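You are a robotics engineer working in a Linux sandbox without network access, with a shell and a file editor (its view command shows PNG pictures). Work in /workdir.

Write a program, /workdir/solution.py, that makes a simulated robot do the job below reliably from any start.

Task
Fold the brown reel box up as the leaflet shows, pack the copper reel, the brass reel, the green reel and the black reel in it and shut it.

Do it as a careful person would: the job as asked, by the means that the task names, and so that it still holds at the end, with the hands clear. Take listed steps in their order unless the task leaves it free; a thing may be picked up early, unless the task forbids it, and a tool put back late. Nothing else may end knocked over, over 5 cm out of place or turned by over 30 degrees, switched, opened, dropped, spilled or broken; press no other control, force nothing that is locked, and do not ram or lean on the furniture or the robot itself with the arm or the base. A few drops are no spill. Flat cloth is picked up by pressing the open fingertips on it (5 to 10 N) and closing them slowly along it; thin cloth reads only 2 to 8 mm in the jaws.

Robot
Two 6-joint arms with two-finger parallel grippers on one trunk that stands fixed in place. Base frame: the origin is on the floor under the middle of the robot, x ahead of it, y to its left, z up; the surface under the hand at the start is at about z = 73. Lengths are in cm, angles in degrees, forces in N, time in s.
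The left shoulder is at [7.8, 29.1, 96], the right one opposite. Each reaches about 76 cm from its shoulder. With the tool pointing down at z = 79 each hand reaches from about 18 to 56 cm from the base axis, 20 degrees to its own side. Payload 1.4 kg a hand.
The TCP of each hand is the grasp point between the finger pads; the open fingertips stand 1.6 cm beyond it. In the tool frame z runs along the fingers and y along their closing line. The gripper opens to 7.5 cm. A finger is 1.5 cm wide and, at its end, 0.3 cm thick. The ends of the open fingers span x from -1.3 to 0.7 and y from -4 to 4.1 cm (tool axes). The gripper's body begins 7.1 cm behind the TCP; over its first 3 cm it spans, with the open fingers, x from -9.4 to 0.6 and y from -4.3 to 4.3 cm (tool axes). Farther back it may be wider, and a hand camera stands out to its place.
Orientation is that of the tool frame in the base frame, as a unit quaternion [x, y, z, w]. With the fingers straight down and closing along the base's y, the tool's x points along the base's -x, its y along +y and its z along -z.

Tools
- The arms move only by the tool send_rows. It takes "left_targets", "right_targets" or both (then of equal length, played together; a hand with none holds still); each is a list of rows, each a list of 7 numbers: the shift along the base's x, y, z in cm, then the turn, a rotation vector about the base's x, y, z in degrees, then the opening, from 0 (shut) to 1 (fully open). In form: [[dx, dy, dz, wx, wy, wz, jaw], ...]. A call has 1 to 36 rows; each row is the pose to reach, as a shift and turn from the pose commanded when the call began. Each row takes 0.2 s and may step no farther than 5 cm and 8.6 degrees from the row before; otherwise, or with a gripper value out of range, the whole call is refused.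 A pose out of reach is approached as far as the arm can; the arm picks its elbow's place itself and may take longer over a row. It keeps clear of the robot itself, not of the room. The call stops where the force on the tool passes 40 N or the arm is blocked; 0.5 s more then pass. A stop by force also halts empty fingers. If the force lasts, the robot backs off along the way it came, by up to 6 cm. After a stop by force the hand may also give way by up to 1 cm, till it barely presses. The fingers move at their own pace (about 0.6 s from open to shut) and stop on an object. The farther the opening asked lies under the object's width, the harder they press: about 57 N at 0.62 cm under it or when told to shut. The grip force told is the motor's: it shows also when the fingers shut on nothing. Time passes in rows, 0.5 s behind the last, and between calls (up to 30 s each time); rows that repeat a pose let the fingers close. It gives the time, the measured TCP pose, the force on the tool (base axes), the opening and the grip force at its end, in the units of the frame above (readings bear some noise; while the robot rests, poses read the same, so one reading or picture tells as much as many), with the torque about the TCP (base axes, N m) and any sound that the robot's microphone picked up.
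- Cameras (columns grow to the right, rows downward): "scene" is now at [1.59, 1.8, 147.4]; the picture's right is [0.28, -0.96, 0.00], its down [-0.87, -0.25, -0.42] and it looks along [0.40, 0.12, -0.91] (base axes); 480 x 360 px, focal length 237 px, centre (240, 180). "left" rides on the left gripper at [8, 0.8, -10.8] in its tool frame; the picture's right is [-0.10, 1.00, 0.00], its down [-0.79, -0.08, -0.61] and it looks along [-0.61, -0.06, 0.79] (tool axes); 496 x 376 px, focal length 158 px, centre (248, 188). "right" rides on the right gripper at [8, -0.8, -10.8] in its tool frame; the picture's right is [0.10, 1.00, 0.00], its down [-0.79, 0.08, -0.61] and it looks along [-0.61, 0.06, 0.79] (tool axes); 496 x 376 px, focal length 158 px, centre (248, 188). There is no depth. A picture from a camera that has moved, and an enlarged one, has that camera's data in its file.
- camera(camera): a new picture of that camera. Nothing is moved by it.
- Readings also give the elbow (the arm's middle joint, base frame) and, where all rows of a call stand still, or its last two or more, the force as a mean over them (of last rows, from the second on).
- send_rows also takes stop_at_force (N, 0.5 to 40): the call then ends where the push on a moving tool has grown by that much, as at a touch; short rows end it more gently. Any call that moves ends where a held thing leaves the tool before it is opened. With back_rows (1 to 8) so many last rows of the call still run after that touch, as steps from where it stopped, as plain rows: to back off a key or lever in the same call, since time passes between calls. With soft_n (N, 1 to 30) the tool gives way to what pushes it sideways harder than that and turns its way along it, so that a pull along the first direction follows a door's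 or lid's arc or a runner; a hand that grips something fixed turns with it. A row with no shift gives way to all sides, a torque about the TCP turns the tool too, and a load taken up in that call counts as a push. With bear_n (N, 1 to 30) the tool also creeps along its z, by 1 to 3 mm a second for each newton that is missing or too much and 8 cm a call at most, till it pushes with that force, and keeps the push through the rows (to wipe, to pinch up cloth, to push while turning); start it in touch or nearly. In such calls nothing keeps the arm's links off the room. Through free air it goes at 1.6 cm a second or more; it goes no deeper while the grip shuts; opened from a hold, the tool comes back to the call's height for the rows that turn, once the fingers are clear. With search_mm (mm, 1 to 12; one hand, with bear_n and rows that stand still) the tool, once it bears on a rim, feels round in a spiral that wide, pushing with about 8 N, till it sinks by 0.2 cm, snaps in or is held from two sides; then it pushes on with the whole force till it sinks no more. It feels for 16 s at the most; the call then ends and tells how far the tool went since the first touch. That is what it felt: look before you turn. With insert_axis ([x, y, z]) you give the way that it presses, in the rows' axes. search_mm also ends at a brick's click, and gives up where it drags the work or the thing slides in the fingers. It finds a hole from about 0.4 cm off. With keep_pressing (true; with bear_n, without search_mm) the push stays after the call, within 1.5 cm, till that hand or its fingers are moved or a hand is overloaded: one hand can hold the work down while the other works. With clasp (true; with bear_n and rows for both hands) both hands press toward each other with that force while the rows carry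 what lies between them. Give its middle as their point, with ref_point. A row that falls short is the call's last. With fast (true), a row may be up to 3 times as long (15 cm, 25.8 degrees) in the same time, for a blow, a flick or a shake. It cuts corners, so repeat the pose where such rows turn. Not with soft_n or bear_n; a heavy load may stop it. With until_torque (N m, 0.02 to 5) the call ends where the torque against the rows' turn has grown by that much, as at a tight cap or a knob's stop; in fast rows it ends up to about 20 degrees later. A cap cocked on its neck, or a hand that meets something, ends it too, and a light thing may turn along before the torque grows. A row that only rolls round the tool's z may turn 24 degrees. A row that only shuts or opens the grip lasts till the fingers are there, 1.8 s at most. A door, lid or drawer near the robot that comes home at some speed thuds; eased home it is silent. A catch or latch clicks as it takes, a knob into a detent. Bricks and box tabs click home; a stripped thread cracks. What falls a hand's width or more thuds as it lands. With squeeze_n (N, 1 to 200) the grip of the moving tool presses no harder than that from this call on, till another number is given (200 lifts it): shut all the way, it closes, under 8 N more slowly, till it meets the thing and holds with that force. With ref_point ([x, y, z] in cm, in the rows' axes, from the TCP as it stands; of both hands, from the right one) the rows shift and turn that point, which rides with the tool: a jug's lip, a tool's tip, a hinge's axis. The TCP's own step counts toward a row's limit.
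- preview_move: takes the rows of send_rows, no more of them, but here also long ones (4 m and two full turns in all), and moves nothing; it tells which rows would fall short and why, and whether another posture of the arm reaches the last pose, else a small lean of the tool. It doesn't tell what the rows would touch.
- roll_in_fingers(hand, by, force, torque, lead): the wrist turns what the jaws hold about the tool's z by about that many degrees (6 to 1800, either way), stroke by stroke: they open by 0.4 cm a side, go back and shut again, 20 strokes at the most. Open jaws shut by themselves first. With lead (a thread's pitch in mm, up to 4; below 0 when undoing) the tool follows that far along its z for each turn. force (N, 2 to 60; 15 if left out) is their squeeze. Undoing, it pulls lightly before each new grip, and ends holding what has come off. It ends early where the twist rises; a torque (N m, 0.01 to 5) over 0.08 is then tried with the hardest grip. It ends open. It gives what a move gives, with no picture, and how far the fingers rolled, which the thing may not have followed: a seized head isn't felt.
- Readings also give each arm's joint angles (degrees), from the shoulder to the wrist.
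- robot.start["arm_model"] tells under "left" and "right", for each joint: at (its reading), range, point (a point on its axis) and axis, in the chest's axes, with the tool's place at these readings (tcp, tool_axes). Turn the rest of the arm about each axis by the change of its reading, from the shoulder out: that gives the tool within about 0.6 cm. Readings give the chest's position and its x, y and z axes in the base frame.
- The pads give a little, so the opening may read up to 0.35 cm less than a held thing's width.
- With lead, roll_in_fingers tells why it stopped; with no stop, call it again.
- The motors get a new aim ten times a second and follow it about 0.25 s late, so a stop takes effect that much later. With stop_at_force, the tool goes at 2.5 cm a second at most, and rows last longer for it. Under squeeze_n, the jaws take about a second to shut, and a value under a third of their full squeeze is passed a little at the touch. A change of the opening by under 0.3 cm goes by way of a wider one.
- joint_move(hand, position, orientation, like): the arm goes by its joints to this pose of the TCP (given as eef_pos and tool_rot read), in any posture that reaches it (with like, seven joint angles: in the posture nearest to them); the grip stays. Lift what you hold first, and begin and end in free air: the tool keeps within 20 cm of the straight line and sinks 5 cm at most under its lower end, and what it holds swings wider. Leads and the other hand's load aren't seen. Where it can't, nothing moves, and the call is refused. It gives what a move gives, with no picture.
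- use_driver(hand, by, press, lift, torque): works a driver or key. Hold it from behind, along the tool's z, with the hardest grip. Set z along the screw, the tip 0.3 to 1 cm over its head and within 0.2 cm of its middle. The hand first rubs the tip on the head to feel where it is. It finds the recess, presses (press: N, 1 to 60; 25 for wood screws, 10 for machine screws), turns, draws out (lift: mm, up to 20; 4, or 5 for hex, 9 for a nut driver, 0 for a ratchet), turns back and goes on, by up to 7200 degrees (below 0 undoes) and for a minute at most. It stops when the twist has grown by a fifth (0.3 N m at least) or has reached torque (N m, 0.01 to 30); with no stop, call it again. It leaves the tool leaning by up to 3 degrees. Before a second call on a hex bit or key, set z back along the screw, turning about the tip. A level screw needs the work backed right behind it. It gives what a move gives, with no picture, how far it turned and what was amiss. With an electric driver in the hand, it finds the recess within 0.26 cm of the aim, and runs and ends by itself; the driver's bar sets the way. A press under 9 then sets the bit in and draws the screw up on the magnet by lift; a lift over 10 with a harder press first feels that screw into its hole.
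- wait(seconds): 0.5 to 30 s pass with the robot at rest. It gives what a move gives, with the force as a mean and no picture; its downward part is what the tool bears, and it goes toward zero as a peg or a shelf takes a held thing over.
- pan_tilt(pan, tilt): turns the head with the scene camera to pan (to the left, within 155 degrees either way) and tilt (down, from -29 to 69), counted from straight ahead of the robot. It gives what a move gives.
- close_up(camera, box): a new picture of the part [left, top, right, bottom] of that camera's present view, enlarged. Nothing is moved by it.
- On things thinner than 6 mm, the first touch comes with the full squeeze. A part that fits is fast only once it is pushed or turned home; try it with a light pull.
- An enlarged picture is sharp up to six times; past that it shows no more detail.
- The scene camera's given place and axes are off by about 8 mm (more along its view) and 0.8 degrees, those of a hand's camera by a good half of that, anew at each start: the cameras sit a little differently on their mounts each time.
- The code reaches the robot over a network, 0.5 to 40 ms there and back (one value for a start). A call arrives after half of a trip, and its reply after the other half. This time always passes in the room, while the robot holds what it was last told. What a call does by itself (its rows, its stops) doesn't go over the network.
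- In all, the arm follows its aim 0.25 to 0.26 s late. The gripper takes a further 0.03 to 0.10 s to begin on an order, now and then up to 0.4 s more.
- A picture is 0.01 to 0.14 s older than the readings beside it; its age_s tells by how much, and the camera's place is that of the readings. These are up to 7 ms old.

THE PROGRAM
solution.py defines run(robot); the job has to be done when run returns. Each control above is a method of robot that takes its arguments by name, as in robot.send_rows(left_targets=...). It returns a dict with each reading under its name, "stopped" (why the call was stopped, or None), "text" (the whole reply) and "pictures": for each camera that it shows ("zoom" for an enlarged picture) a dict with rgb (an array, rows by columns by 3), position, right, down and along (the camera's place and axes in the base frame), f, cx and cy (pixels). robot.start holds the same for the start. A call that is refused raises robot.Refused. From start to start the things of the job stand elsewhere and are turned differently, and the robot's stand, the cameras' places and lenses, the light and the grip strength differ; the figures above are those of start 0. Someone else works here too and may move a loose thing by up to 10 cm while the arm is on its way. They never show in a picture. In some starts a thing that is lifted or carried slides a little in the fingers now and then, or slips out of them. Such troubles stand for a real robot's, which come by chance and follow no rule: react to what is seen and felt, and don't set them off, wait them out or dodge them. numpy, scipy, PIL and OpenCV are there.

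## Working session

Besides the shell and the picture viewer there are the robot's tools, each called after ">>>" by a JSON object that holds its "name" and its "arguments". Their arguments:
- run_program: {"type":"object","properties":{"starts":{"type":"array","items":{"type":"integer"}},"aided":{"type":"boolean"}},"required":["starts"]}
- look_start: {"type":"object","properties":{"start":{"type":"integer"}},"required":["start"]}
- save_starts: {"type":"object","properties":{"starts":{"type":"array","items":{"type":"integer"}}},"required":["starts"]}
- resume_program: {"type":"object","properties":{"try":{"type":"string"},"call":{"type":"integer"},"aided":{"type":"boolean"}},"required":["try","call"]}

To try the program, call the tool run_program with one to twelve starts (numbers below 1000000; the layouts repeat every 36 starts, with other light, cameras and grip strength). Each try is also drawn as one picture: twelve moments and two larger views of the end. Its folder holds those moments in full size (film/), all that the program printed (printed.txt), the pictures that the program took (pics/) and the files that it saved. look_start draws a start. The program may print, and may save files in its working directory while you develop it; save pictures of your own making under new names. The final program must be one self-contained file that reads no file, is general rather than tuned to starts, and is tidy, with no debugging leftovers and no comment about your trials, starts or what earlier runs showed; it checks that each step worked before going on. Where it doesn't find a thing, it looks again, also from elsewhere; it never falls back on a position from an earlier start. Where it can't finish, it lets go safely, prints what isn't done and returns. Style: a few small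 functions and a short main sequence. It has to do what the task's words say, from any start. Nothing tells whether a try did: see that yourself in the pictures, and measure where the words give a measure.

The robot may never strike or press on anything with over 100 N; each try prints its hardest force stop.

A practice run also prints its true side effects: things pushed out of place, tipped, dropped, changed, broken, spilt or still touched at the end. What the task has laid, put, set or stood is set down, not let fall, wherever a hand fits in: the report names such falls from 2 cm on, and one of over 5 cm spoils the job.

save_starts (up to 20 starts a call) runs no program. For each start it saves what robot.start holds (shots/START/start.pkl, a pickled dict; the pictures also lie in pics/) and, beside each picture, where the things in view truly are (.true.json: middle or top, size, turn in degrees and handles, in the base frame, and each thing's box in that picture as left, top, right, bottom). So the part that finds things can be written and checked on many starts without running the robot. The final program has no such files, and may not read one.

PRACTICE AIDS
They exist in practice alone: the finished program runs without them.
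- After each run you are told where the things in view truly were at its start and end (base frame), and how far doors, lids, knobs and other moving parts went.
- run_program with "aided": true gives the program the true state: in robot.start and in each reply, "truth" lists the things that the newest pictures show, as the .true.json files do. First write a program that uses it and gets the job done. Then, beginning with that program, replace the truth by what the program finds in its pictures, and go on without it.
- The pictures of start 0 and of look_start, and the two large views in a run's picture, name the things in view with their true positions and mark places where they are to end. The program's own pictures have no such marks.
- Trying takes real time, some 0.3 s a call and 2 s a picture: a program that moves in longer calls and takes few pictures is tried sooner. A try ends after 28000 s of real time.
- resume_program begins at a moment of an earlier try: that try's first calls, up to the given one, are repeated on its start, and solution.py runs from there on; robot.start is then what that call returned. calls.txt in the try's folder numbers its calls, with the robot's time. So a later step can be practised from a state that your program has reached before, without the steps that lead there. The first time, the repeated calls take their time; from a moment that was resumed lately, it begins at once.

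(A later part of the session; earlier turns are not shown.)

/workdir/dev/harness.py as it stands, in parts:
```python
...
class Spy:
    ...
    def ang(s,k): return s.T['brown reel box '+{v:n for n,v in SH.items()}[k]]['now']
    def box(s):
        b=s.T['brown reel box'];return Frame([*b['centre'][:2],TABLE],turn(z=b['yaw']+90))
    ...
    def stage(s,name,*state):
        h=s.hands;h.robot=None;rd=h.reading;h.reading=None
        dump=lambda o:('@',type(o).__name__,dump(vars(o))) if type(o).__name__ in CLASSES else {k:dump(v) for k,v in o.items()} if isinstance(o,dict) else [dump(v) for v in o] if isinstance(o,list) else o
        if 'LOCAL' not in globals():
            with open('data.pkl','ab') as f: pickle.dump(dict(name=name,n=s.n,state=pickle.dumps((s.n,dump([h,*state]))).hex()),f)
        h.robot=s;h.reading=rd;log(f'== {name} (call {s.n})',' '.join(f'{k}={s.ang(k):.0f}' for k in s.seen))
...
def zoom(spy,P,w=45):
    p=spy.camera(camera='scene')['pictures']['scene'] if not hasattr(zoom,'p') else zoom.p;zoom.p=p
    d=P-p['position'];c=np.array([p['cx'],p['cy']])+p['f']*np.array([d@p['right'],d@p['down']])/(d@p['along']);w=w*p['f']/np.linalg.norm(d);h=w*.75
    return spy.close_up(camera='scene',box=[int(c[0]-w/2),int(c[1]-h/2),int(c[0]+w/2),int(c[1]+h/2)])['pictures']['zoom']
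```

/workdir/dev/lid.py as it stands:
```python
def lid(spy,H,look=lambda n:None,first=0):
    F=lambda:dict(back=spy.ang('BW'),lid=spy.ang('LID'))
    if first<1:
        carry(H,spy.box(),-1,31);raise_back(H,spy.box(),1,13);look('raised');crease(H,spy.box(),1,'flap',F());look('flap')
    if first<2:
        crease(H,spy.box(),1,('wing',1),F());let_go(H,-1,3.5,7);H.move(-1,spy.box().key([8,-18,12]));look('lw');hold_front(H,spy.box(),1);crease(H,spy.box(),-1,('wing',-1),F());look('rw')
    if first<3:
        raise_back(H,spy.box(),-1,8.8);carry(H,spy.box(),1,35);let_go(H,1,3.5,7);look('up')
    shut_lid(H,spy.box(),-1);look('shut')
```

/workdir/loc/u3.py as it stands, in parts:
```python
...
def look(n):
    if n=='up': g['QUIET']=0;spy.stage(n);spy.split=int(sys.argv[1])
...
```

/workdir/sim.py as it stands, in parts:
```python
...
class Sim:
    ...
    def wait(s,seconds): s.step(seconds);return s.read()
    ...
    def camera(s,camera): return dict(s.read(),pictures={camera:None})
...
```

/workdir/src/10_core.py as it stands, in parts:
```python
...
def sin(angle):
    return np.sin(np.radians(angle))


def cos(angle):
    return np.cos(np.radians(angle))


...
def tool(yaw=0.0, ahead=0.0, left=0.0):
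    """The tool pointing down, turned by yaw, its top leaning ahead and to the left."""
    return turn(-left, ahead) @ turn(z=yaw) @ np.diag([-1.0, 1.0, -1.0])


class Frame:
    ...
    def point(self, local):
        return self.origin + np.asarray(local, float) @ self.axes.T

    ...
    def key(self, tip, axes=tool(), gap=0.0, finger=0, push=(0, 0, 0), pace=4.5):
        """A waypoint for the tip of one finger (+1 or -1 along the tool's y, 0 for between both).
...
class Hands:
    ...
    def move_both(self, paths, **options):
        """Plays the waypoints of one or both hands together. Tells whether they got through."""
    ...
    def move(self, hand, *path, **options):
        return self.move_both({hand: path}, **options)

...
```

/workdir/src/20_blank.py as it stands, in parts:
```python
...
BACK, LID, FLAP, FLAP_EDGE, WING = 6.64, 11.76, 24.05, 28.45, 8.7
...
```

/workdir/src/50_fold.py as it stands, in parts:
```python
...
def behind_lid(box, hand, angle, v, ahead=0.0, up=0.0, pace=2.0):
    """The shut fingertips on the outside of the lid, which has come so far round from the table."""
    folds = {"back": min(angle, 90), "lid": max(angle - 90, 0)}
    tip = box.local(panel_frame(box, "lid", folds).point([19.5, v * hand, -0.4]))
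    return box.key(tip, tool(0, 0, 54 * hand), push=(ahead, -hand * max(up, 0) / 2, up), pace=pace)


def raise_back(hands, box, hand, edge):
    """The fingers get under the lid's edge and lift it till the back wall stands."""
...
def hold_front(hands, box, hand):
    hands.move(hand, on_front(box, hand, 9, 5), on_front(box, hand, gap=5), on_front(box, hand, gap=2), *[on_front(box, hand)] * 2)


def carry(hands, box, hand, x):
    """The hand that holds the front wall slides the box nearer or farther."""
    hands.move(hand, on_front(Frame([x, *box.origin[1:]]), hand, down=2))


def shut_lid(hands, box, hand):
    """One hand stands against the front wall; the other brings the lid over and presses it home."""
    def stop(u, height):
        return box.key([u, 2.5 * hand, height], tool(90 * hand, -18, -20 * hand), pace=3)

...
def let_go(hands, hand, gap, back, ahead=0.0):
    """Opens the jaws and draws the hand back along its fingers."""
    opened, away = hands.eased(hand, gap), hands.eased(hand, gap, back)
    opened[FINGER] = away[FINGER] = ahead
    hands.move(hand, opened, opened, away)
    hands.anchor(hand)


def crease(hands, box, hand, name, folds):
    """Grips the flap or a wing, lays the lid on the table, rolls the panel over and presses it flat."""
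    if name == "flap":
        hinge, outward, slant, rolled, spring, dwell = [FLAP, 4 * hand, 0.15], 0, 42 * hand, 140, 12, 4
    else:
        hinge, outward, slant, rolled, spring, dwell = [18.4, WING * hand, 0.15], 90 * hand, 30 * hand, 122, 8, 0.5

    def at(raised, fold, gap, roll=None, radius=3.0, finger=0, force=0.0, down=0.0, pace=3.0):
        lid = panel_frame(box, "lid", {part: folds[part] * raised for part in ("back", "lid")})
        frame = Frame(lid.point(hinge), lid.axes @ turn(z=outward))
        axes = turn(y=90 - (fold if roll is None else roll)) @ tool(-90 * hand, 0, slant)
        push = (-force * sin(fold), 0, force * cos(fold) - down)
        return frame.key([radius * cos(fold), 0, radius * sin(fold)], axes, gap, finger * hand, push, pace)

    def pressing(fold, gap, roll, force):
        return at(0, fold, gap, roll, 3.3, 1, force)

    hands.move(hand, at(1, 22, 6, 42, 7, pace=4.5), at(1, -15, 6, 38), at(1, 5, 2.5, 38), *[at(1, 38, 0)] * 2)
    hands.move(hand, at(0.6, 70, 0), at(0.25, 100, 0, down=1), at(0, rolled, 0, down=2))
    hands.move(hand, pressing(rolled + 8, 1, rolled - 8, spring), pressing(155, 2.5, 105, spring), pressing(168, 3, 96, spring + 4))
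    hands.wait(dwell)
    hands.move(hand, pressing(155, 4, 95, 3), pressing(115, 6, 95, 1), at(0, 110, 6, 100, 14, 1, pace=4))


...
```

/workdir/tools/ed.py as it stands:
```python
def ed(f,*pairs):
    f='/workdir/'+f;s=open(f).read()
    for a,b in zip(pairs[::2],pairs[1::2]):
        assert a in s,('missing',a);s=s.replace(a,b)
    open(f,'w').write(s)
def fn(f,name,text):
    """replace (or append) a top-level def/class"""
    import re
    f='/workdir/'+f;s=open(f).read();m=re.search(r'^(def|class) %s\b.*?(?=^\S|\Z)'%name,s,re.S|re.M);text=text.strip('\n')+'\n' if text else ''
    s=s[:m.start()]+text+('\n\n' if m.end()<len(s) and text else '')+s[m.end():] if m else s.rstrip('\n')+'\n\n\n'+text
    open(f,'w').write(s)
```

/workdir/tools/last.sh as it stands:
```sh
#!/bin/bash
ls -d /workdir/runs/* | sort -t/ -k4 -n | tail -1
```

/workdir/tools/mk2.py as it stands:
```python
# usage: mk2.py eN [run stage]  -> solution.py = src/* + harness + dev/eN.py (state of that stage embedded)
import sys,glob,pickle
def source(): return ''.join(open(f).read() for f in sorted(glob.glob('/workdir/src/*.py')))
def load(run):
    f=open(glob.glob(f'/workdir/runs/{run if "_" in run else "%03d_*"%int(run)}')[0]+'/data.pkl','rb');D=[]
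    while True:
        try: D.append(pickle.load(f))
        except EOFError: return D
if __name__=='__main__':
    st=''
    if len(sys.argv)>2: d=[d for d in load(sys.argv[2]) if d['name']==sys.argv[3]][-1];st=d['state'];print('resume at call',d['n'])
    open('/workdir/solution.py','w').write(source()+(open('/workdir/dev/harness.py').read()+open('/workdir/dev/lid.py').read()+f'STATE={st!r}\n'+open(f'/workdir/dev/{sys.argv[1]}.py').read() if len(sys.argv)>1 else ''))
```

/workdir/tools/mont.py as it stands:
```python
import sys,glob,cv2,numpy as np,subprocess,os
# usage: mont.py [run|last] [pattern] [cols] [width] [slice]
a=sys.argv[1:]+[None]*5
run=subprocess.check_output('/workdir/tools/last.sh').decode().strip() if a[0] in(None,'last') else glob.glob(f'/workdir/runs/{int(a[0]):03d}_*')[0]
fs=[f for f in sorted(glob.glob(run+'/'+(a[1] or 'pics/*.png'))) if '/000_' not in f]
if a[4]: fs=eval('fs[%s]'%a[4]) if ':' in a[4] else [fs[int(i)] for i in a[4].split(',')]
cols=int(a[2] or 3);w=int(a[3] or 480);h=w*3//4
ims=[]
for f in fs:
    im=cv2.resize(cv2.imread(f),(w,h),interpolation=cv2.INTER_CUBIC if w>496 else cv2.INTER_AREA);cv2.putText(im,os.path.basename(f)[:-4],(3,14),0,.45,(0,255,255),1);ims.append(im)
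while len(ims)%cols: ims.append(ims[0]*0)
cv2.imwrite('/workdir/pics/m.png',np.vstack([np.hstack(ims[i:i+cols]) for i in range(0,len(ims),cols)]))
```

```bash
cd /workdir && cat runs/036*/log.txt | cut -c1-200; python3 tools/mont.py last 'pics/*zoom*.png' 2 640 -4:
```

```text
#68 crease t=177 box(30.9,3.3,0.0;0/0) RS=89 LS=90 RF=90 LF=90 RB=89 FW=90 WT=81 IW=100 BW=43 LID=22 FL=37 |l e0.2,-0.3,0.4 F4 w0.18/57 
#69 crease t=180 box(31.2,3.3,0.2;0/1) BW=-3 LID=2 FL=140 |l e-0.0,-0.4,0.3 F7 w0.17/57 
#70 crease t=182 box(30.9,3.2,0.1;0/0) BW=-1 FL=85 |l e-1.6,-0.4,-0.6 F15 w2.93 
#71 crease(w) t=187 
#72 crease t=189 LID=5 |l F3 w6.02 
== flap (call 74) RS=89 LS=90 RF=90 LF=90 RB=89 FW=90 WT=81 IW=100 BW=-1 LID=5 FL=85
#75 run t=192 BW=4 |l F2 w6.02 
== flap2 (call 76) RS=89 LS=90 RF=90 LF=90 RB=89 FW=90 WT=81 IW=100 BW=4 LID=5 FL=85
#77 crease t=196 LB=89 LW=38 |l e0.4,0.5,-0.0 F2 w0.19/57 
#78 crease t=199 BW=0 LID=-1 LW=122 |l F4 w0.19/56 
#79 crease t=201 box(30.6,3.0,0.1;-1/0) LW=172 |l F14 w2.96 
#80 crease(w) t=202 
#81 crease t=204 box(30.9,2.8,0.0;-3/0) LID=8 LW=94 |l F1 w6.02 
#82 let_go t=205 LW=92 |r F2 w3.47 
#84 run t=209 BW=13 |r F4 w0.01 
== lw (call 85) RS=89 LS=90 RF=90 LF=90 RB=89 FW=90 WT=80 IW=99 BW=13 LID=8 FL=85 LB=89 LW=92
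#86 hold_front t=214 box(30.4,2.9,0.0;-2/0) |l e-0.4,-0.1,-0.2 F2 w0.87/57 
#87 crease t=218 LID=5 RW=37 |r e0.8,-0.6,0.3 F3 w0.19/57 
#88 crease t=221 BW=0 LID=-0 RW=122 |r e0.6,-0.7,-0.3 F8 w0.19/57 
#89 crease t=223 RW=172 |r F11 w3.00/1 
#90 crease(w) t=224 
#91 crease t=226 LID=6 RW=93 |r e-0.2,0.2,0.7 F4 w5.99 
== rw (call 92) RS=89 LS=90 RF=90 LF=90 RB=89 FW=90 WT=81 IW=100 BW=-0 LID=6 FL=84 LB=89 LW=92 RW=93
```

View /workdir/pics/m.png

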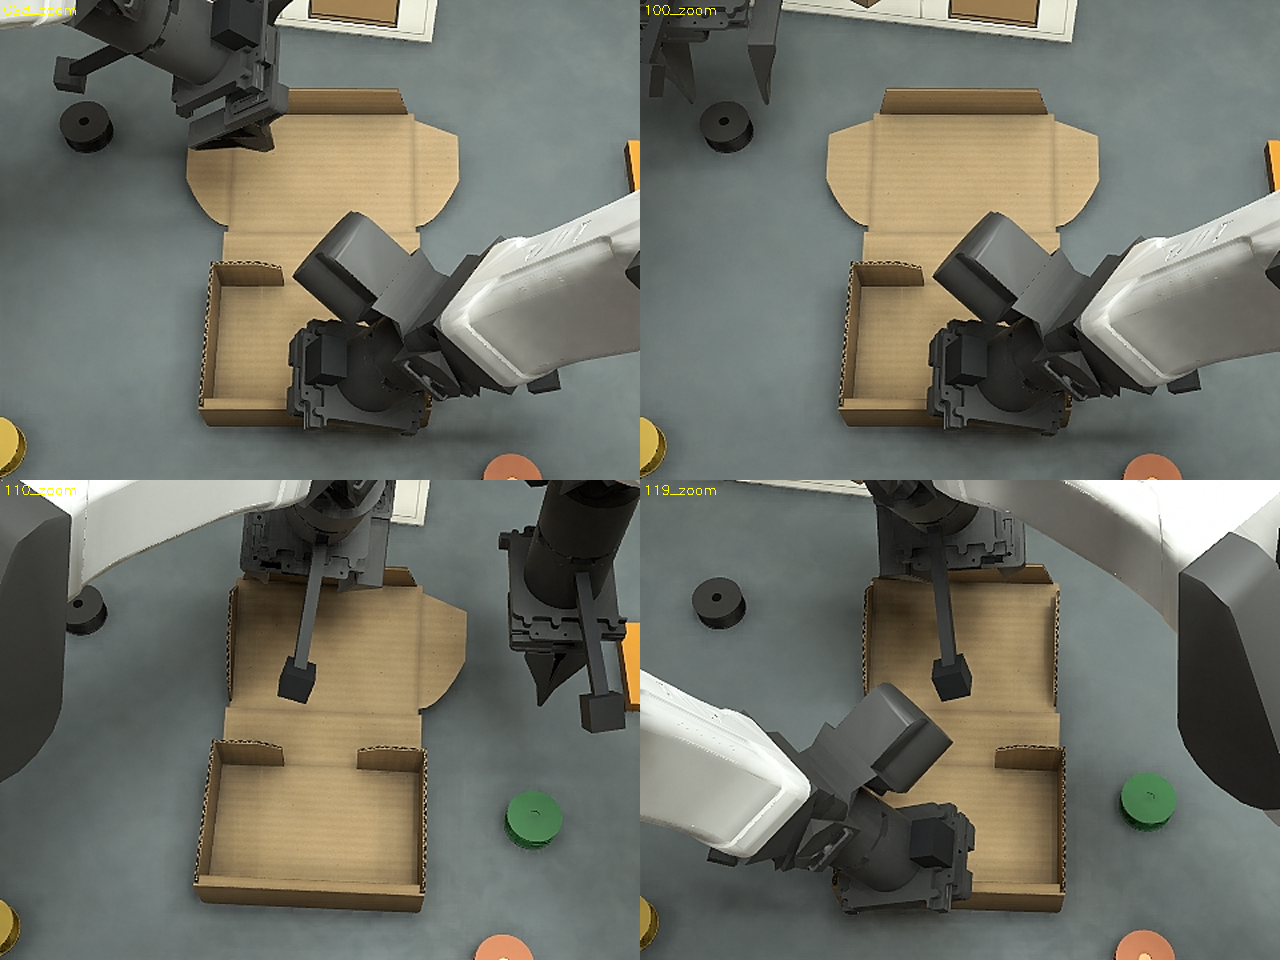

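```bash
cd /workdir && cat > dev/e3.py <<'E'
def run(robot):
  try:
    spy=Spy(robot);H,=spy.load();spy.strict=1;look=lambda n:(zoom(spy,spy.box().point([4,0,3]),45),spy.stage(n));spy.camera(camera='scene')
    raise_back(H,spy.box(),-1,8.8);carry(H,spy.box(),1,35);let_go(H,1,3.5,7);H.move(1,spy.box().key([-6,18,12],tool(-45,0,20)));look('up')
    spy.split=5
    shut_lid(H,spy.box(),-1);spy.split=0;H.move(1,spy.box().key([-6,18,12],tool(-45,0,20)));look('shut')
  except GiveUp: zoom(spy,spy.box().point([8,0,3]),58)
E
python3 tools/mk2.py e3 36 rw
```

```text
resume at call 92
```

>>> {"name": "resume_program", "arguments": {"try": "036_start0", "call": 92, "aided": true}}

```text
start 0: the program ran to its end; ended at 262 s after 23 calls; force stops 0; side effects: none; picture: runs/037_start0/film.png
truly, at the start (base frame, cm): brown reel box middle [38.1, 4.8, 73.1], turned -96.0 degrees; copper reel middle [19.8, -11.7, 74.0], turned -4.0 degrees; brown reel box inside top [38.3, 4.8, 73.3], turned -96.0 degrees; brass reel middle [21.8, 30.1, 74.0], turned -62.0 degrees; green reel middle [32.0, -16.0, 74.0], turned -86.0 degrees; black reel middle [53.9, 26.8, 74.0], turned -71.0 degrees; brown reel box right side middle [36.9, -6.9, 73.1], turned to 0.0 degrees (shut 90.0, open 0.0); brown reel box right front ear middle [27.7, -5.9, 73.1], turned to -0.0 degrees (shut 90.0, open 0.0); brown reel box right back ear middle [46.0, -7.8, 73.1], turned to 0.0 degrees (shut 90.0, open 0.0); brown reel box front wall middle [28.9, 5.7, 73.1], turned to -0.0 degrees (shut 90.0, open 0.0); brown reel box left front ear middle [30.1, 17.4, 73.1], turned to -0.0 degrees (shut 90.0, open 0.0); brown reel box wall top middle [26.1, 6.0, 73.1], turned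 to -0.0 degrees (shut 90.0, open 0.0); brown reel box inner wall middle [23.2, 6.3, 73.1], turned to -0.0 degrees (shut 90.0, open 0.0); brown reel box left side middle [39.3, 16.4, 73.1], turned to 0.0 degrees (shut 90.0, open 0.0); brown reel box back wall middle [47.3, 3.8, 73.1], turned to -0.0 degrees (shut 90.0, open 0.0); brown reel box right lid wing middle [55.1, -7.7, 73.1], turned to 0.0 degrees (shut 90.0, open 0.0)
truly, at the end (base frame, cm): brown reel box middle [35.1, 0.8, 73.1], turned -106.0 degrees; copper reel middle [19.0, -12.8, 74.0], turned -4.0 degrees; brown reel box inside top [35.2, 0.7, 73.3], turned -106.0 degrees; brass reel middle [21.8, 30.1, 74.0], turned -62.0 degrees; green reel middle [33.2, -14.0, 74.0], turned -85.0 degrees; black reel middle [53.9, 26.8, 74.0], turned -71.0 degrees; brown reel box right lid wing middle [40.4, -9.7, 83.3], turned to 92.5 degrees (shut 90.0, open 0.0); brown reel box right side middle [32.5, -8.1, 75.7], turned to 88.8 degrees (shut 90.0, open 0.0); brown reel box right back ear middle [39.4, -7.1, 75.8], turned to 88.9 degrees (shut 90.0, open 0.0); brown reel box left side middle [37.7, 9.6, 75.7], turned to 89.7 degrees (shut 90.0, open 0.0); brown reel box lid middle [44.6, -2.0, 83.1], turned to 43.5 degrees (shut 90.0, open 0.0); brown reel box lid flap middle [42.6, -1.4, 90.0], turned to 66.2 degrees (shut 90.0, open 0.0); brown reel box back wall middle [43.1, -1.6, 75.1], turned to 47.9 degrees (shut 90.0, open 0.0); brown reel box left lid wing middle [45.2, 6.8, 83.3], turned to 91.7 degrees (shut 90.0, open 0.0); brown reel box wall top middle [29.0, 2.6, 78.3], turned to 79.7 degrees (shut 90.0, open 0.0); brown reel box inner wall middle [29.4, 2.5, 75.9], turned to 99.3 degrees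 (shut 90.0, open 0.0)
truly, parts that move: brown reel box right side turns from 90 (shut) to 0 (open) degrees: 0 at the start, 0 to 88.9 on the way, 88.8 at the end; brown reel box right front ear turns from 90 (shut) to 0 (open) degrees: -0 at the start, -0 to -0 on the way, -0 at the end; brown reel box right back ear turns from 90 (shut) to 0 (open) degrees: 0 at the start, 0 to 91.9 on the way, 88.9 at the end; brown reel box front wall turns from 90 (shut) to 0 (open) degrees: -0 at the start, -0 to 90.6 on the way, 89.5 at the end; brown reel box left front ear turns from 90 (shut) to 0 (open) degrees: -0 at the start, -0 to -0 on the way, -0 at the end; brown reel box wall top turns from 90 (shut) to 0 (open) degrees: -0 at the start, -0 to 81 on the way, 79.7 at the end; brown reel box inner wall turns from 90 (shut) to 0 (open) degrees: -0 at the start, -0 to 99.9 on the way, 99.3 at the end; brown reel box left side turns from 90 (shut) to 0 (open) degrees: 0 at the start, 0 to 89.8 on the way, 89.7 at the end
```

```bash
cd /workdir && cat $(tools/last.sh)/log.txt | cut -c1-200; python3 tools/mont.py last 'pics/*zoom*.png' 2 640 -2:
```

```text
#94 raise_back t=233 box(30.3,3.0,0.0;-2/0) RS=89 LS=90 RB=90 LB=90 FW=90 WT=81 IW=100 BW=14 LID=28 FL=84 RW=93 LW=92 |r e1.4,-0.1,0.8 F6 w0.00 
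#95 raise_back(w) t=235 
#96 raise_back t=237 BW=43 LID=10 |r F1 w0.00 
#97 carry t=238 box(34.7,2.7,0.0;0/0) |l F4 w0.85/57 
#98 let_go t=240 |l F2 w3.54 
#100 run t=242 |l F1 w0.01 
== up (call 102) RS=89 LS=90 RB=89 LB=89 FW=90 WT=80 IW=99 BW=42 LID=10 FL=84 RW=93 LW=92
#103 shut_lid.5 t=244 |l F1 w0.01 |r F5 w0.00 
#104 shut_lid.10 t=245 |l F1 w0.01 |r F6 w0.00 
#105 shut_lid.15 t=247 |l F2 w0.01 |r F5 w0.00 
#106 shut_lid.5 t=248 box(34.8,2.9,0.6;0/5) BW=64 LID=13 |r F4 w0.00 
#107 shut_lid.10 t=250 box(35.0,2.3,0.8;-6/6) BW=90 LID=21 |r F4 w0.00 
#108 shut_lid.15 t=251 box(34.7,1.7,0.0;-11/0) LID=50 |r F3 w0.00 
#109 shut_lid.20 t=253 box(34.6,1.4,0.0;-15/0) LID=70 FL=86 |r F10 w0.00 
#110 shut_lid.25 t=254 |r e-0.6,-0.0,1.5 F27 w0.00 
#111 shut_lid(w) t=258 box(35.2,1.2,0.0;-15/0) RB=92 LID=82 FL=55 
#112 shut_lid.5 t=259 RB=89 BW=87 LID=73 FL=66 |l F1 w0.01 |r F1 w0.00 
#113 shut_lid.10 t=260 box(35.1,0.8,0.0;-16/0) BW=48 LID=44 |l F2 w0.01 |r F1 w0.00 
#114 run t=262 |l F2 w0.01 
== shut (call 115) RS=89 LS=90 RB=89 LB=89 FW=90 WT=80 IW=99 BW=48 LID=44 FL=66 RW=92 LW=92
```

View /workdir/pics/m.png

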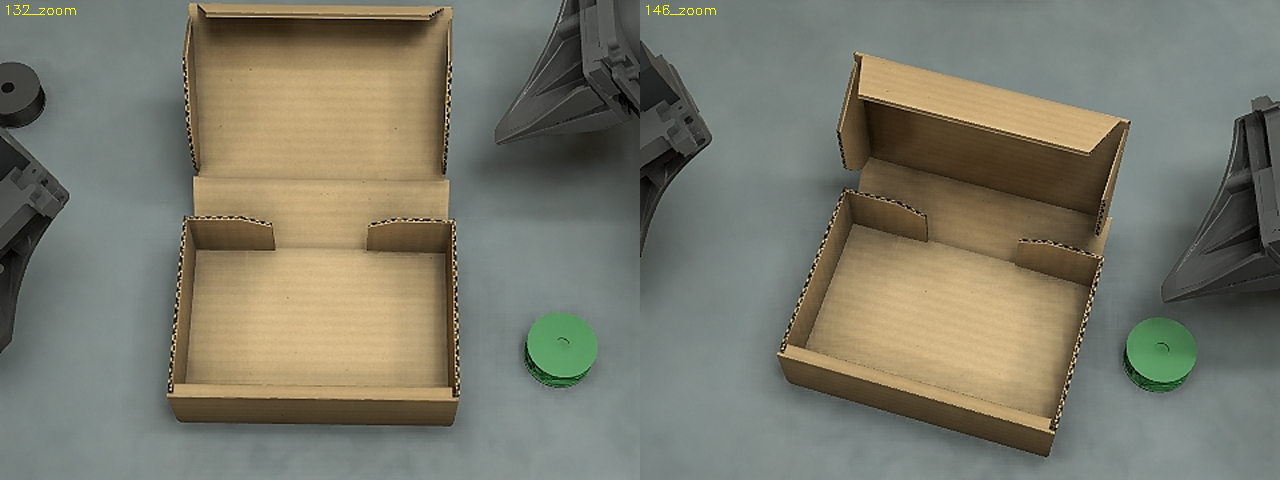

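```bash
cd /workdir && cat > dev/e3.py <<'E'
def run(robot):
  try:
    spy=Spy(robot);H,=spy.load();spy.strict=1;look=lambda n:(zoom(spy,spy.box().point([2,0,3]),40),spy.stage(n));spy.camera(camera='scene')
    hand=-1
    def stop(u,height,v=-5.5,f=0): return box.key([u,v,height],tool(90*hand,-18,-20*hand),push=(f,0,0),pace=3)
    def at(angle,ahead=0.,up=0.,pace=1.): return behind_lid(box,hand,angle,5.7,ahead,up,pace)
    box=spy.box()
    H.move_both({-hand:[stop(-8.2,8),stop(-8.2,1.2),stop(-7.3,1.2)],hand:[behind_lid(box,hand,50,15,pace=4),behind_lid(box,hand,33,12,pace=4),at(33,pace=3)]})
    spy.split=5
    H.move(hand,at(60,-2,pace=2),at(90,-3,-1.5,2),at(115,-3.5,-2.5),at(140,-3,-3),at(157,-3,-3.5));box=spy.box();look('near')
    H.move(-hand,stop(-7.3,4,-2),stop(-7.3,6,0),stop(-5.8,6,0,3));look('pushed')
    H.move(hand,at(169,-3,-5));look('in')
    H.move_both({hand:[at(172,-3,-6),at(179,-3,-8),at(179,-3,-16)],-hand:[stop(-7,6,0),stop(-8.5,7,0),stop(-9,9,12)]});look('down')
    H.wait(5)
    H.move(hand,at(178),at(165),behind_lid(box,hand,160,16,pace=3));look('shut');H.wait(3)
  except GiveUp: zoom(spy,spy.box().point([8,0,3]),58)
E
python3 tools/mk2.py e3 37 up
```

```text
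resume at call 102
```

>>> {"name": "resume_program", "arguments": {"try": "037_start0", "call": 102, "aided": true}}

```text
start 0: the program ran to its end; ended at 268 s after 20 calls; force stops 0; side effects: none; picture: runs/038_start0/film.png
truly, at the start (base frame, cm): brown reel box middle [38.1, 4.8, 73.1], turned -96.0 degrees; copper reel middle [19.8, -11.7, 74.0], turned -4.0 degrees; brown reel box inside top [38.3, 4.8, 73.3], turned -96.0 degrees; brass reel middle [21.8, 30.1, 74.0], turned -62.0 degrees; green reel middle [32.0, -16.0, 74.0], turned -86.0 degrees; black reel middle [53.9, 26.8, 74.0], turned -71.0 degrees; brown reel box right side middle [36.9, -6.9, 73.1], turned to 0.0 degrees (shut 90.0, open 0.0); brown reel box right front ear middle [27.7, -5.9, 73.1], turned to -0.0 degrees (shut 90.0, open 0.0); brown reel box right back ear middle [46.0, -7.8, 73.1], turned to 0.0 degrees (shut 90.0, open 0.0); brown reel box front wall middle [28.9, 5.7, 73.1], turned to -0.0 degrees (shut 90.0, open 0.0); brown reel box left front ear middle [30.1, 17.4, 73.1], turned to -0.0 degrees (shut 90.0, open 0.0); brown reel box wall top middle [26.1, 6.0, 73.1], turned to -0.0 degrees (shut 90.0, open 0.0); brown reel box inner wall middle [23.2, 6.3, 73.1], turned to -0.0 degrees (shut 90.0, open 0.0); brown reel box left side middle [39.3, 16.4, 73.1], turned to 0.0 degrees (shut 90.0, open 0.0); brown reel box back wall middle [47.3, 3.8, 73.1], turned to -0.0 degrees (shut 90.0, open 0.0); brown reel box right lid wing middle [55.1, -7.7, 73.1], turned to 0.0 degrees (shut 90.0, open 0.0)
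truly, at the end (base frame, cm): brown reel box middle [35.2, 4.7, 73.1], turned -147.0 degrees; copper reel middle [19.0, -12.8, 74.0], turned -4.0 degrees; brown reel box inside top [35.3, 4.6, 73.3], turned -147.0 degrees; brass reel middle [21.8, 30.1, 74.0], turned -62.0 degrees; green reel middle [33.2, -14.0, 74.0], turned -85.0 degrees; black reel middle [53.9, 26.8, 74.0], turned -71.0 degrees; brown reel box right lid wing middle [31.7, -5.8, 83.2], turned to 92.3 degrees (shut 90.0, open 0.0); brown reel box wall top middle [31.7, 10.1, 78.3], turned to 79.7 degrees (shut 90.0, open 0.0); brown reel box front wall middle [31.6, 10.4, 75.7], turned to 89.5 degrees (shut 90.0, open 0.0); brown reel box inner wall middle [31.9, 9.8, 75.9], turned to 99.4 degrees (shut 90.0, open 0.0); brown reel box right front ear middle [26.5, 6.7, 75.8], turned to 89.6 degrees (shut 90.0, open 0.0); brown reel box right back ear middle [33.3, -4.1, 75.7], turned to 88.3 degrees (shut 90.0, open 0.0); brown reel box lid middle [40.0, -2.8, 83.2], turned to 48.5 degrees (shut 90.0, open 0.0); brown reel box back wall middle [39.6, -2.2, 75.1], turned to 50.7 degrees (shut 90.0, open 0.0); brown reel box right side middle [27.4, -0.2, 75.7], turned to 89.0 degrees (shut 90.0, open 0.0); brown reel box lid flap middle [38.4, -0.2, 89.9], turned to 63.6 degrees (shut 90.0, open 0.0)
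truly, parts that move: brown reel box right side turns from 90 (shut) to 0 (open) degrees: 0 at the start, 0 to 89 on the way, 89 at the end; brown reel box right front ear turns from 90 (shut) to 0 (open) degrees: -0 at the start, -0 to 89.6 on the way, 89.6 at the end; brown reel box right back ear turns from 90 (shut) to 0 (open) degrees: 0 at the start, 0 to 90.1 on the way, 88.3 at the end; brown reel box front wall turns from 90 (shut) to 0 (open) degrees: -0 at the start, -0 to 90.5 on the way, 89.5 at the end; brown reel box left front ear turns from 90 (shut) to 0 (open) degrees: -0 at the start, -0 to -0 on the way, -0 at the end; brown reel box wall top turns from 90 (shut) to 0 (open) degrees: -0 at the start, -0 to 80.7 on the way, 79.7 at the end; brown reel box inner wall turns from 90 (shut) to 0 (open) degrees: -0 at the start, -0 to 99.9 on the way, 99.4 at the end; brown reel box left side turns from 90 (shut) to 0 (open) degrees: 0 at the start, 0 to 89.7 on the way, 89.7 at the end
```

```bash
cd /workdir && cat $(tools/last.sh)/log.txt | cut -c1-200; python3 tools/mont.py last 'pics/*zoom*.png' 3 480 -5:
```

```text
#104 run t=246 box(34.6,2.8,0.0;0/0) RS=89 LS=90 RB=89 LB=89 FW=90 WT=80 IW=99 BW=42 LID=10 FL=84 RW=93 |l F2 w0.00 |r F1 w0.00 
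#105 run.5 t=247 box(34.8,3.0,0.6;0/5) BW=64 LID=13 |r F5 w0.00 
#106 run.10 t=249 BW=90 LID=23 |r F4 w0.00 
#107 run.15 t=250 box(34.5,2.5,0.1;-4/1) LID=47 |r F3 w0.00 
#108 run.20 t=251 box(34.4,2.7,0.0;-6/0) LID=49 FL=83 LW=92 |r e1.5,0.2,1.0 F10 w0.00 
== near (call 110) RS=89 LS=90 RB=90 LB=90 FW=90 WT=80 IW=99 BW=90 LID=49 FL=83 RW=93 LW=92
#111 run.5 t=253 box(36.4,4.5,0.3;-46/2) LID=52 |l e-1.0,2.1,-1.1 F6 w0.00 
== pushed (call 112) RS=89 LS=90 RB=90 LB=90 FW=90 WT=80 IW=99 BW=90 LID=52 FL=82 RW=93 LW=92
#113 run.5 t=254 box(36.5,4.5,0.0;-47/0) LID=51 |r e0.9,-0.3,0.6 F10 w0.00 
== in (call 114) RS=89 LS=90 RB=90 LB=90 FW=90 WT=80 IW=99 BW=90 LID=51 FL=82 RW=93 LW=92
#115 run.5 t=256 box(35.8,4.2,0.0;-50/0) LID=71 |l F2 w0.00 |r F18 w0.00 
#116 run.10 t=256 |l F2 w0.00 |r e-0.6,0.0,0.2 F23 w0.00 
== down (call 117) RS=89 LS=90 RB=90 LB=90 FW=90 WT=80 IW=99 BW=90 LID=71 FL=82 RW=93 LW=92
#118 run(w) t=262 RF=90 LID=85 FL=36 
#119 run.5 t=264 box(35.8,5.3,0.0;-52/0) BW=82 LID=61 FL=63 |r F2 w0.00 
#120 run.10 t=265 box(35.2,4.7,0.0;-57/0) BW=51 LID=48 |r F2 w0.00 
== shut (call 121) RS=89 LS=90 RB=88 LB=89 FW=90 WT=80 IW=99 BW=51 LID=48 FL=64 RW=92 LW=92 RF=90
#122 run(w) t=268 
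```

View /workdir/pics/m.png

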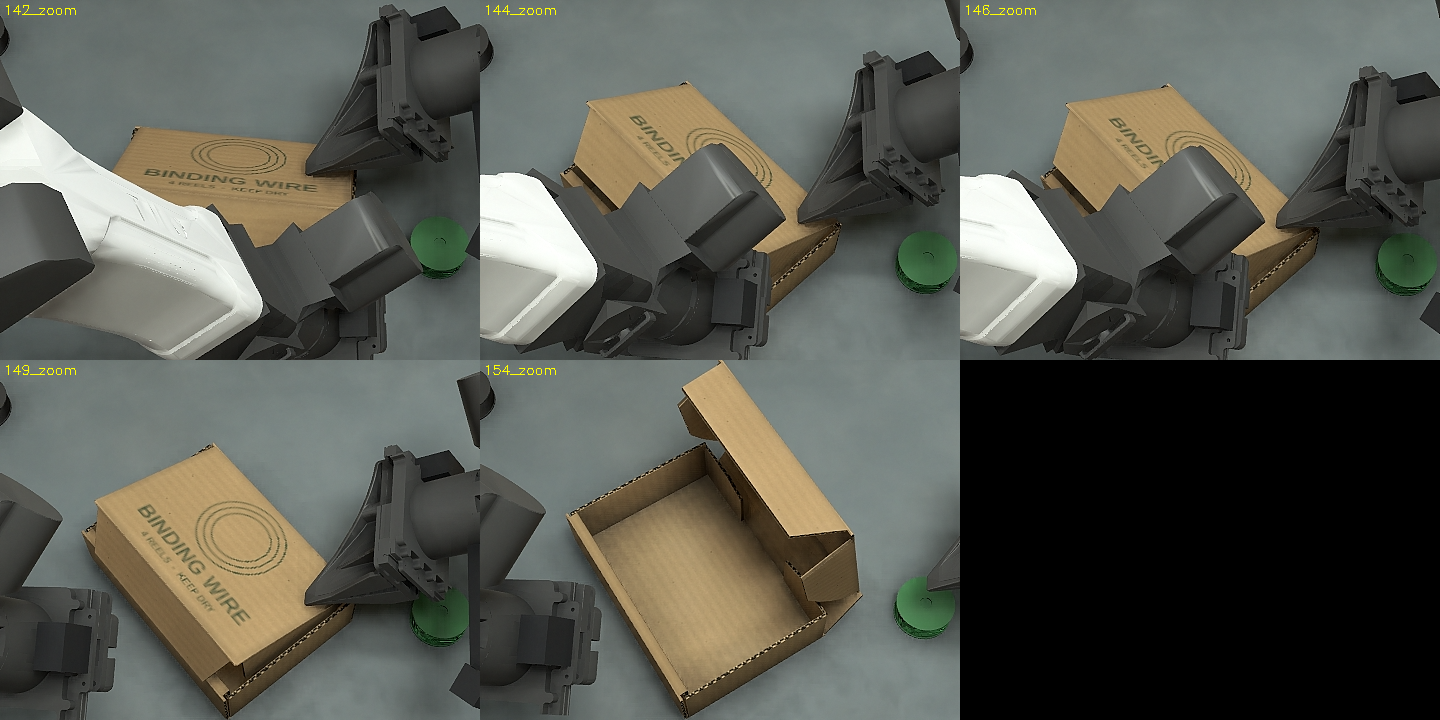

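```bash
cd /workdir
PYTHONPATH=tools python3 - <<'E'
from ed import *
ed('src/50_fold.py','42 * hand, 140, 12, 4','42 * hand, 140, 18, 4','30 * hand, 122, 8, 0.5','30 * hand, 122, 12, 0.5',
'return at(0, fold, gap, roll, 3.3, 1, force)','return at(0, fold, gap, roll, 2.9, 1, force)',
'pressing(rolled + 8, 1, rolled - 8, spring), pressing(155, 2.5, 105, spring), pressing(168, 3, 96, spring + 4))','pressing(rolled + 8, 1, rolled - 8, 8), pressing(155, 2.5, 110, 9), pressing(170, 3, 98, 11), pressing(174, 3, 96, spring))')
E
cat > dev/e3.py <<'E'
def run(robot):
  try:
    spy=Spy(robot);H,=spy.load();spy.strict=1;look=lambda n:(zoom(spy,spy.box().point([4,0,3]),45),spy.stage(n));spy.camera(camera='scene')
    spy.split=4;crease(H,spy.box(),1,'flap',dict(back=43,lid=16));spy.split=0;spy.stage('flap')
    if spy.ang('FL')<98: return
    crease(H,spy.box(),1,('wing',1),dict(back=14,lid=6));let_go(H,-1,3.5,7);H.move(-1,spy.box().key([8,-18,12]));hold_front(H,spy.box(),1);crease(H,spy.box(),-1,('wing',-1),dict(back=13,lid=8));spy.stage('rw')
    raise_back(H,spy.box(),-1,8.8);carry(H,spy.box(),1,35);let_go(H,1,3.5,7);H.move(1,spy.box().key([-6,18,12],tool(-45,0,20)));look('up')
    spy.split=5
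    shut_lid(H,spy.box(),-1);spy.split=0;H.move(1,spy.box().key([-6,18,12],tool(-45,0,20)));look('shut')
  except GiveUp: zoom(spy,spy.box().point([8,0,3]),58)
E
sed -i 's/return box.key(\[u, 2.5 \* hand, height\], tool(90/return box.key([u, 4.5 * hand, height], tool(90/' src/50_fold.py
python3 tools/mk2.py e3 35 raised
```

```text
resume at call 66
```

>>> {"name": "resume_program", "arguments": {"try": "035_start0", "call": 66, "aided": true}}

```text
start 0: the program ran to its end; ended at 188 s after 14 calls; force stops 0; side effects: reel box front is still touched; reel box inner is still touched; reel box flap is still touched; picture: runs/039_start0/film.png
truly, at the start (base frame, cm): brown reel box middle [38.1, 4.8, 73.1], turned -96.0 degrees; copper reel middle [19.8, -11.7, 74.0], turned -4.0 degrees; brown reel box inside top [38.3, 4.8, 73.3], turned -96.0 degrees; brass reel middle [21.8, 30.1, 74.0], turned -62.0 degrees; green reel middle [32.0, -16.0, 74.0], turned -86.0 degrees; black reel middle [53.9, 26.8, 74.0], turned -71.0 degrees; brown reel box right side middle [36.9, -6.9, 73.1], turned to 0.0 degrees (shut 90.0, open 0.0); brown reel box right front ear middle [27.7, -5.9, 73.1], turned to -0.0 degrees (shut 90.0, open 0.0); brown reel box right back ear middle [46.0, -7.8, 73.1], turned to 0.0 degrees (shut 90.0, open 0.0); brown reel box front wall middle [28.9, 5.7, 73.1], turned to -0.0 degrees (shut 90.0, open 0.0); brown reel box left front ear middle [30.1, 17.4, 73.1], turned to -0.0 degrees (shut 90.0, open 0.0); brown reel box wall top middle [26.1, 6.0, 73.1], turned to -0.0 degrees (shut 90.0, open 0.0); brown reel box inner wall middle [23.2, 6.3, 73.1], turned to -0.0 degrees (shut 90.0, open 0.0); brown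 reel box left side middle [39.3, 16.4, 73.1], turned to 0.0 degrees (shut 90.0, open 0.0); brown reel box back wall middle [47.3, 3.8, 73.1], turned to -0.0 degrees (shut 90.0, open 0.0); brown reel box right lid wing middle [55.1, -7.7, 73.1], turned to 0.0 degrees (shut 90.0, open 0.0)
truly, at the end (base frame, cm): brown reel box middle [30.7, 3.3, 73.2], turned -90.0 degrees; copper reel middle [19.0, -12.8, 74.0], turned -4.0 degrees; brass reel middle [21.8, 30.1, 74.0], turned -62.0 degrees; green reel middle [31.9, -16.3, 74.0], turned -85.0 degrees; black reel middle [53.9, 26.8, 74.0], turned -71.0 degrees; brown reel box inner wall middle [24.7, 3.3, 75.8], turned to 99.6 degrees (shut 90.0, open 0.0); brown reel box front wall middle [24.1, 3.2, 75.7], turned to 90.0 degrees (shut 90.0, open 0.0); brown reel box lid flap middle [53.1, 3.4, 74.5], turned to 141.4 degrees (shut 90.0, open 0.0); brown reel box wall top middle [24.4, 3.3, 78.3], turned to 80.9 degrees (shut 90.0, open 0.0); brown reel box lid middle [48.7, 3.4, 73.1], turned to 0.0 degrees (shut 90.0, open 0.0); brown reel box left lid wing middle [48.9, 14.0, 73.2], turned to 1.4 degrees (shut 90.0, open 0.0); brown reel box right side middle [30.8, -5.9, 75.7], turned to 88.8 degrees (shut 90.0, open 0.0); brown reel box right back ear middle [37.1, -3.0, 75.8], turned to 89.1 degrees (shut 90.0, open 0.0); brown reel box back wall middle [40.0, 3.3, 73.1], turned to -0.0 degrees (shut 90.0, open 0.0); brown reel box left side middle [30.7, 12.4, 75.7], turned to 89.8 degrees (shut 90.0, open 0.0); brown reel box left back ear middle [37.0, 9.6, 75.7], turned to 89.3 degrees (shut 90.0, open 0.0)
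truly, parts that move: brown reel box right side turns from 90 (shut) to 0 (open) degrees: 0 at the start, 0 to 88.9 on the way, 88.8 at the end; brown reel box right front ear turns from 90 (shut) to 0 (open) degrees: -0 at the start, -0 to -0 on the way, -0 at the end; brown reel box right back ear turns from 90 (shut) to 0 (open) degrees: 0 at the start, 0 to 89.2 on the way, 89.1 at the end; brown reel box front wall turns from 90 (shut) to 0 (open) degrees: -0 at the start, -0 to 90 on the way, 90 at the end; brown reel box left front ear turns from 90 (shut) to 0 (open) degrees: -0 at the start, -0 to -0 on the way, -0 at the end; brown reel box wall top turns from 90 (shut) to 0 (open) degrees: -0 at the start, -0 to 81 on the way, 80.9 at the end; brown reel box inner wall turns from 90 (shut) to 0 (open) degrees: -0 at the start, -0 to 99.6 on the way, 99.6 at the end; brown reel box left side turns from 90 (shut) to 0 (open) degrees: 0 at the start, 0 to 89.8 on the way, 89.8 at the end
```

```bash
cd /workdir && cat $(tools/last.sh)/log.txt | cut -c1-200; python3 tools/mont.py last 'pics/*zoom*.png' 2 480 -2:
```

```text
#68 crease.4 t=174 box(30.9,3.3,0.1;0/0) RS=89 LS=90 RB=89 LB=90 FW=90 WT=81 IW=100 BW=43 LID=16 LW=2 |l F5 w1.29 
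#69 crease.8 t=176 |l F3 w2.98 
#70 crease.12 t=177 |l F1 w4.67 
#71 crease.16 t=178 |l F3 w5.98 
#72 crease.20 t=180 BW=39 LID=21 FL=36 |l e0.0,-0.4,0.3 F3 w0.19/57 
#73 crease.4 t=181 BW=11 LID=17 FL=81 |l F3 w0.19/57 
#74 crease.8 t=182 BW=-0 LID=2 FL=130 |l F3 w0.19/56 
#75 crease.12 t=183 LID=1 FL=139 |l F6 w0.19/57 
#76 crease.4 t=185 FL=164 |l F7 w0.98 
#77 crease.8 t=186 FL=162 |l F12 w2.74 
#78 crease.12 t=188 FL=142 |l e1.6,-0.6,1.1 F3 w3.04 >>stopped in row 3 (left hand): the arm was blocked; the commanded pose is now the measured one 
```

View /workdir/pics/m.png

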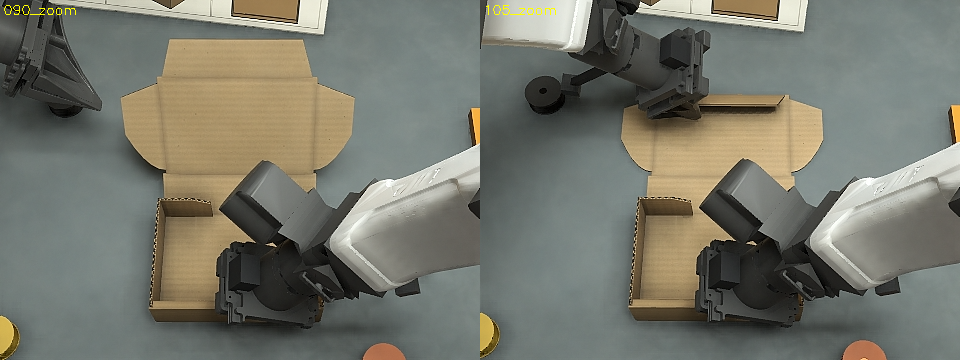

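```bash
cd /workdir
cat > dev/e3.py <<'E'
def run(robot):
  try:
    spy=Spy(robot);H,=spy.load();spy.strict=1;look=lambda n:(zoom(spy,spy.box().point([4,0,3]),45),spy.stage(n));spy.camera(camera='scene')
    box=spy.box()
    def at(u,z,fu=0,fz=0,pace=1.2,lat=25): return box.key([FLAP+u,-1,z],tool(90,-5,-lat),push=(fu,0,fz),pace=pace)
    def arc(a,f,r=3.5,lat=25): return at(r*cos(a)+.4*sin(a),.3+r*sin(a),-f*sin(a),f*cos(a),lat=lat)
    H.move(-1,at(-4,11,pace=4),at(2,10,pace=4,lat=35),at(2,4.5,pace=3,lat=35));spy.split=4
    H.move(-1,arc(90,2,4,30),arc(120,4),arc(150,7,lat=20),arc(172,11,lat=18),arc(176,17,lat=18));H.wait(8);spy.split=0
    H.move(-1,arc(160,4,lat=20),arc(110,0),at(0,10,pace=3),box.key([18,-14,12],tool(20,0,-40)));spy.stage('flat')
    if spy.ang('FL')<98: return
    raise_back(H,spy.box(),-1,8.8);carry(H,spy.box(),1,35);let_go(H,1,3.5,7);H.move(1,spy.box().key([-6,18,12],tool(-45,0,20)));look('up')
    spy.split=5
    shut_lid(H,spy.box(),-1);spy.split=0;H.move(1,spy.box().key([-6,18,12],tool(-45,0,20)));look('shut')
  except GiveUp: zoom(spy,spy.box().point([8,0,3]),58)
E
python3 tools/mk2.py e3 36 rw
```

```text
resume at call 92
```

>>> {"name": "resume_program", "arguments": {"try": "036_start0", "call": 92, "aided": true}}

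```text
start 0: the program ran to its end; ended at 246 s after 7 calls; force stops 0; side effects: reel box front is still touched; reel box inner is still touched; picture: runs/040_start0/film.png
truly, at the start (base frame, cm): brown reel box middle [38.1, 4.8, 73.1], turned -96.0 degrees; copper reel middle [19.8, -11.7, 74.0], turned -4.0 degrees; brown reel box inside top [38.3, 4.8, 73.3], turned -96.0 degrees; brass reel middle [21.8, 30.1, 74.0], turned -62.0 degrees; green reel middle [32.0, -16.0, 74.0], turned -86.0 degrees; black reel middle [53.9, 26.8, 74.0], turned -71.0 degrees; brown reel box right side middle [36.9, -6.9, 73.1], turned to 0.0 degrees (shut 90.0, open 0.0); brown reel box right front ear middle [27.7, -5.9, 73.1], turned to -0.0 degrees (shut 90.0, open 0.0); brown reel box right back ear middle [46.0, -7.8, 73.1], turned to 0.0 degrees (shut 90.0, open 0.0); brown reel box front wall middle [28.9, 5.7, 73.1], turned to -0.0 degrees (shut 90.0, open 0.0); brown reel box left front ear middle [30.1, 17.4, 73.1], turned to -0.0 degrees (shut 90.0, open 0.0); brown reel box wall top middle [26.1, 6.0, 73.1], turned to -0.0 degrees (shut 90.0, open 0.0); brown reel box inner wall middle [23.2, 6.3, 73.1], turned to -0.0 degrees (shut 90.0, open 0.0); brown reel box left side middle [39.3, 16.4, 73.1], turned to 0.0 degrees (shut 90.0, open 0.0); brown reel box back wall middle [47.3, 3.8, 73.1], turned to -0.0 degrees (shut 90.0, open 0.0); brown reel box right lid wing middle [55.1, -7.7, 73.1], turned to 0.0 degrees (shut 90.0, open 0.0)
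truly, at the end (base frame, cm): brown reel box middle [29.6, 2.7, 73.2], turned -93.0 degrees; copper reel middle [19.0, -12.8, 74.0], turned -4.0 degrees; brass reel middle [21.8, 30.1, 74.0], turned -62.0 degrees; green reel middle [33.2, -14.0, 74.0], turned -85.0 degrees; black reel middle [53.9, 26.8, 74.0], turned -71.0 degrees; brown reel box front wall middle [23.0, 3.1, 75.7], turned to 90.4 degrees (shut 90.0, open 0.0); brown reel box inner wall middle [23.7, 3.0, 75.8], turned to 99.6 degrees (shut 90.0, open 0.0); brown reel box wall top middle [23.4, 3.0, 78.3], turned to 81.0 degrees (shut 90.0, open 0.0); brown reel box left side middle [30.2, 11.8, 75.7], turned to 89.7 degrees (shut 90.0, open 0.0); brown reel box right lid wing middle [46.4, -7.0, 77.5], turned to 92.7 degrees (shut 90.0, open 0.0); brown reel box left back ear middle [36.4, 8.6, 75.7], turned to 89.0 degrees (shut 90.0, open 0.0); brown reel box right side middle [29.1, -6.5, 75.7], turned to 88.9 degrees (shut 90.0, open 0.0); brown reel box back wall middle [38.8, 2.1, 73.5], turned to 7.6 degrees (shut 90.0, open 0.0); brown reel box lid flap middle [52.6, 1.3, 79.5], turned to 85.1 degrees (shut 90.0, open 0.0); brown reel box right back ear middle [35.6, -4.1, 75.8], turned to 88.9 degrees (shut 90.0, open 0.0); brown reel box lid middle [47.2, 1.6, 75.6], turned to 9.4 degrees (shut 90.0, open 0.0)
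truly, parts that move: brown reel box right side turns from 90 (shut) to 0 (open) degrees: 0 at the start, 0 to 88.9 on the way, 88.9 at the end; brown reel box right front ear turns from 90 (shut) to 0 (open) degrees: -0 at the start, -0 to -0 on the way, -0 at the end; brown reel box right back ear turns from 90 (shut) to 0 (open) degrees: 0 at the start, 0 to 88.9 on the way, 88.9 at the end; brown reel box front wall turns from 90 (shut) to 0 (open) degrees: -0 at the start, -0 to 90.5 on the way, 90.4 at the end; brown reel box left front ear turns from 90 (shut) to 0 (open) degrees: -0 at the start, -0 to -0 on the way, -0 at the end; brown reel box wall top turns from 90 (shut) to 0 (open) degrees: -0 at the start, -0 to 81.7 on the way, 81 at the end; brown reel box inner wall turns from 90 (shut) to 0 (open) degrees: -0 at the start, -0 to 99.9 on the way, 99.6 at the end; brown reel box left side turns from 90 (shut) to 0 (open) degrees: 0 at the start, 0 to 89.7 on the way, 89.7 at the end
```

```bash
cd /workdir && cat $(tools/last.sh)/log.txt | cut -c1-200; python3 tools/mont.py last 'pics/*zoom*.png' 2 480 -2:
```

```text
#94 run t=230 box(30.3,3.0,0.0;-2/0) RS=89 LS=90 LB=89 FW=90 WT=81 IW=100 BW=14 LID=6 FL=84 RW=93 LW=92 |r e-0.1,-0.4,-0.1 F7 w0.01 
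#95 run.4 t=231 BW=9 LID=15 FL=98 |r F12 w0.01 
#96 run.8 t=232 box(29.4,2.7,0.0;-4/0) BW=0 LID=10 FL=113 |r F13 w0.01 
#97 run.12 t=233 |r e2.9,-2.3,-1.1 F16 w0.01 
#98 run(w) t=242 
#99 run t=246 RB=89 BW=8 FL=85 |r F4 w0.01 
== flat (call 99) RS=89 LS=90 LB=89 FW=90 WT=81 IW=100 BW=8 LID=9 FL=85 RW=93 LW=92 RB=89
```

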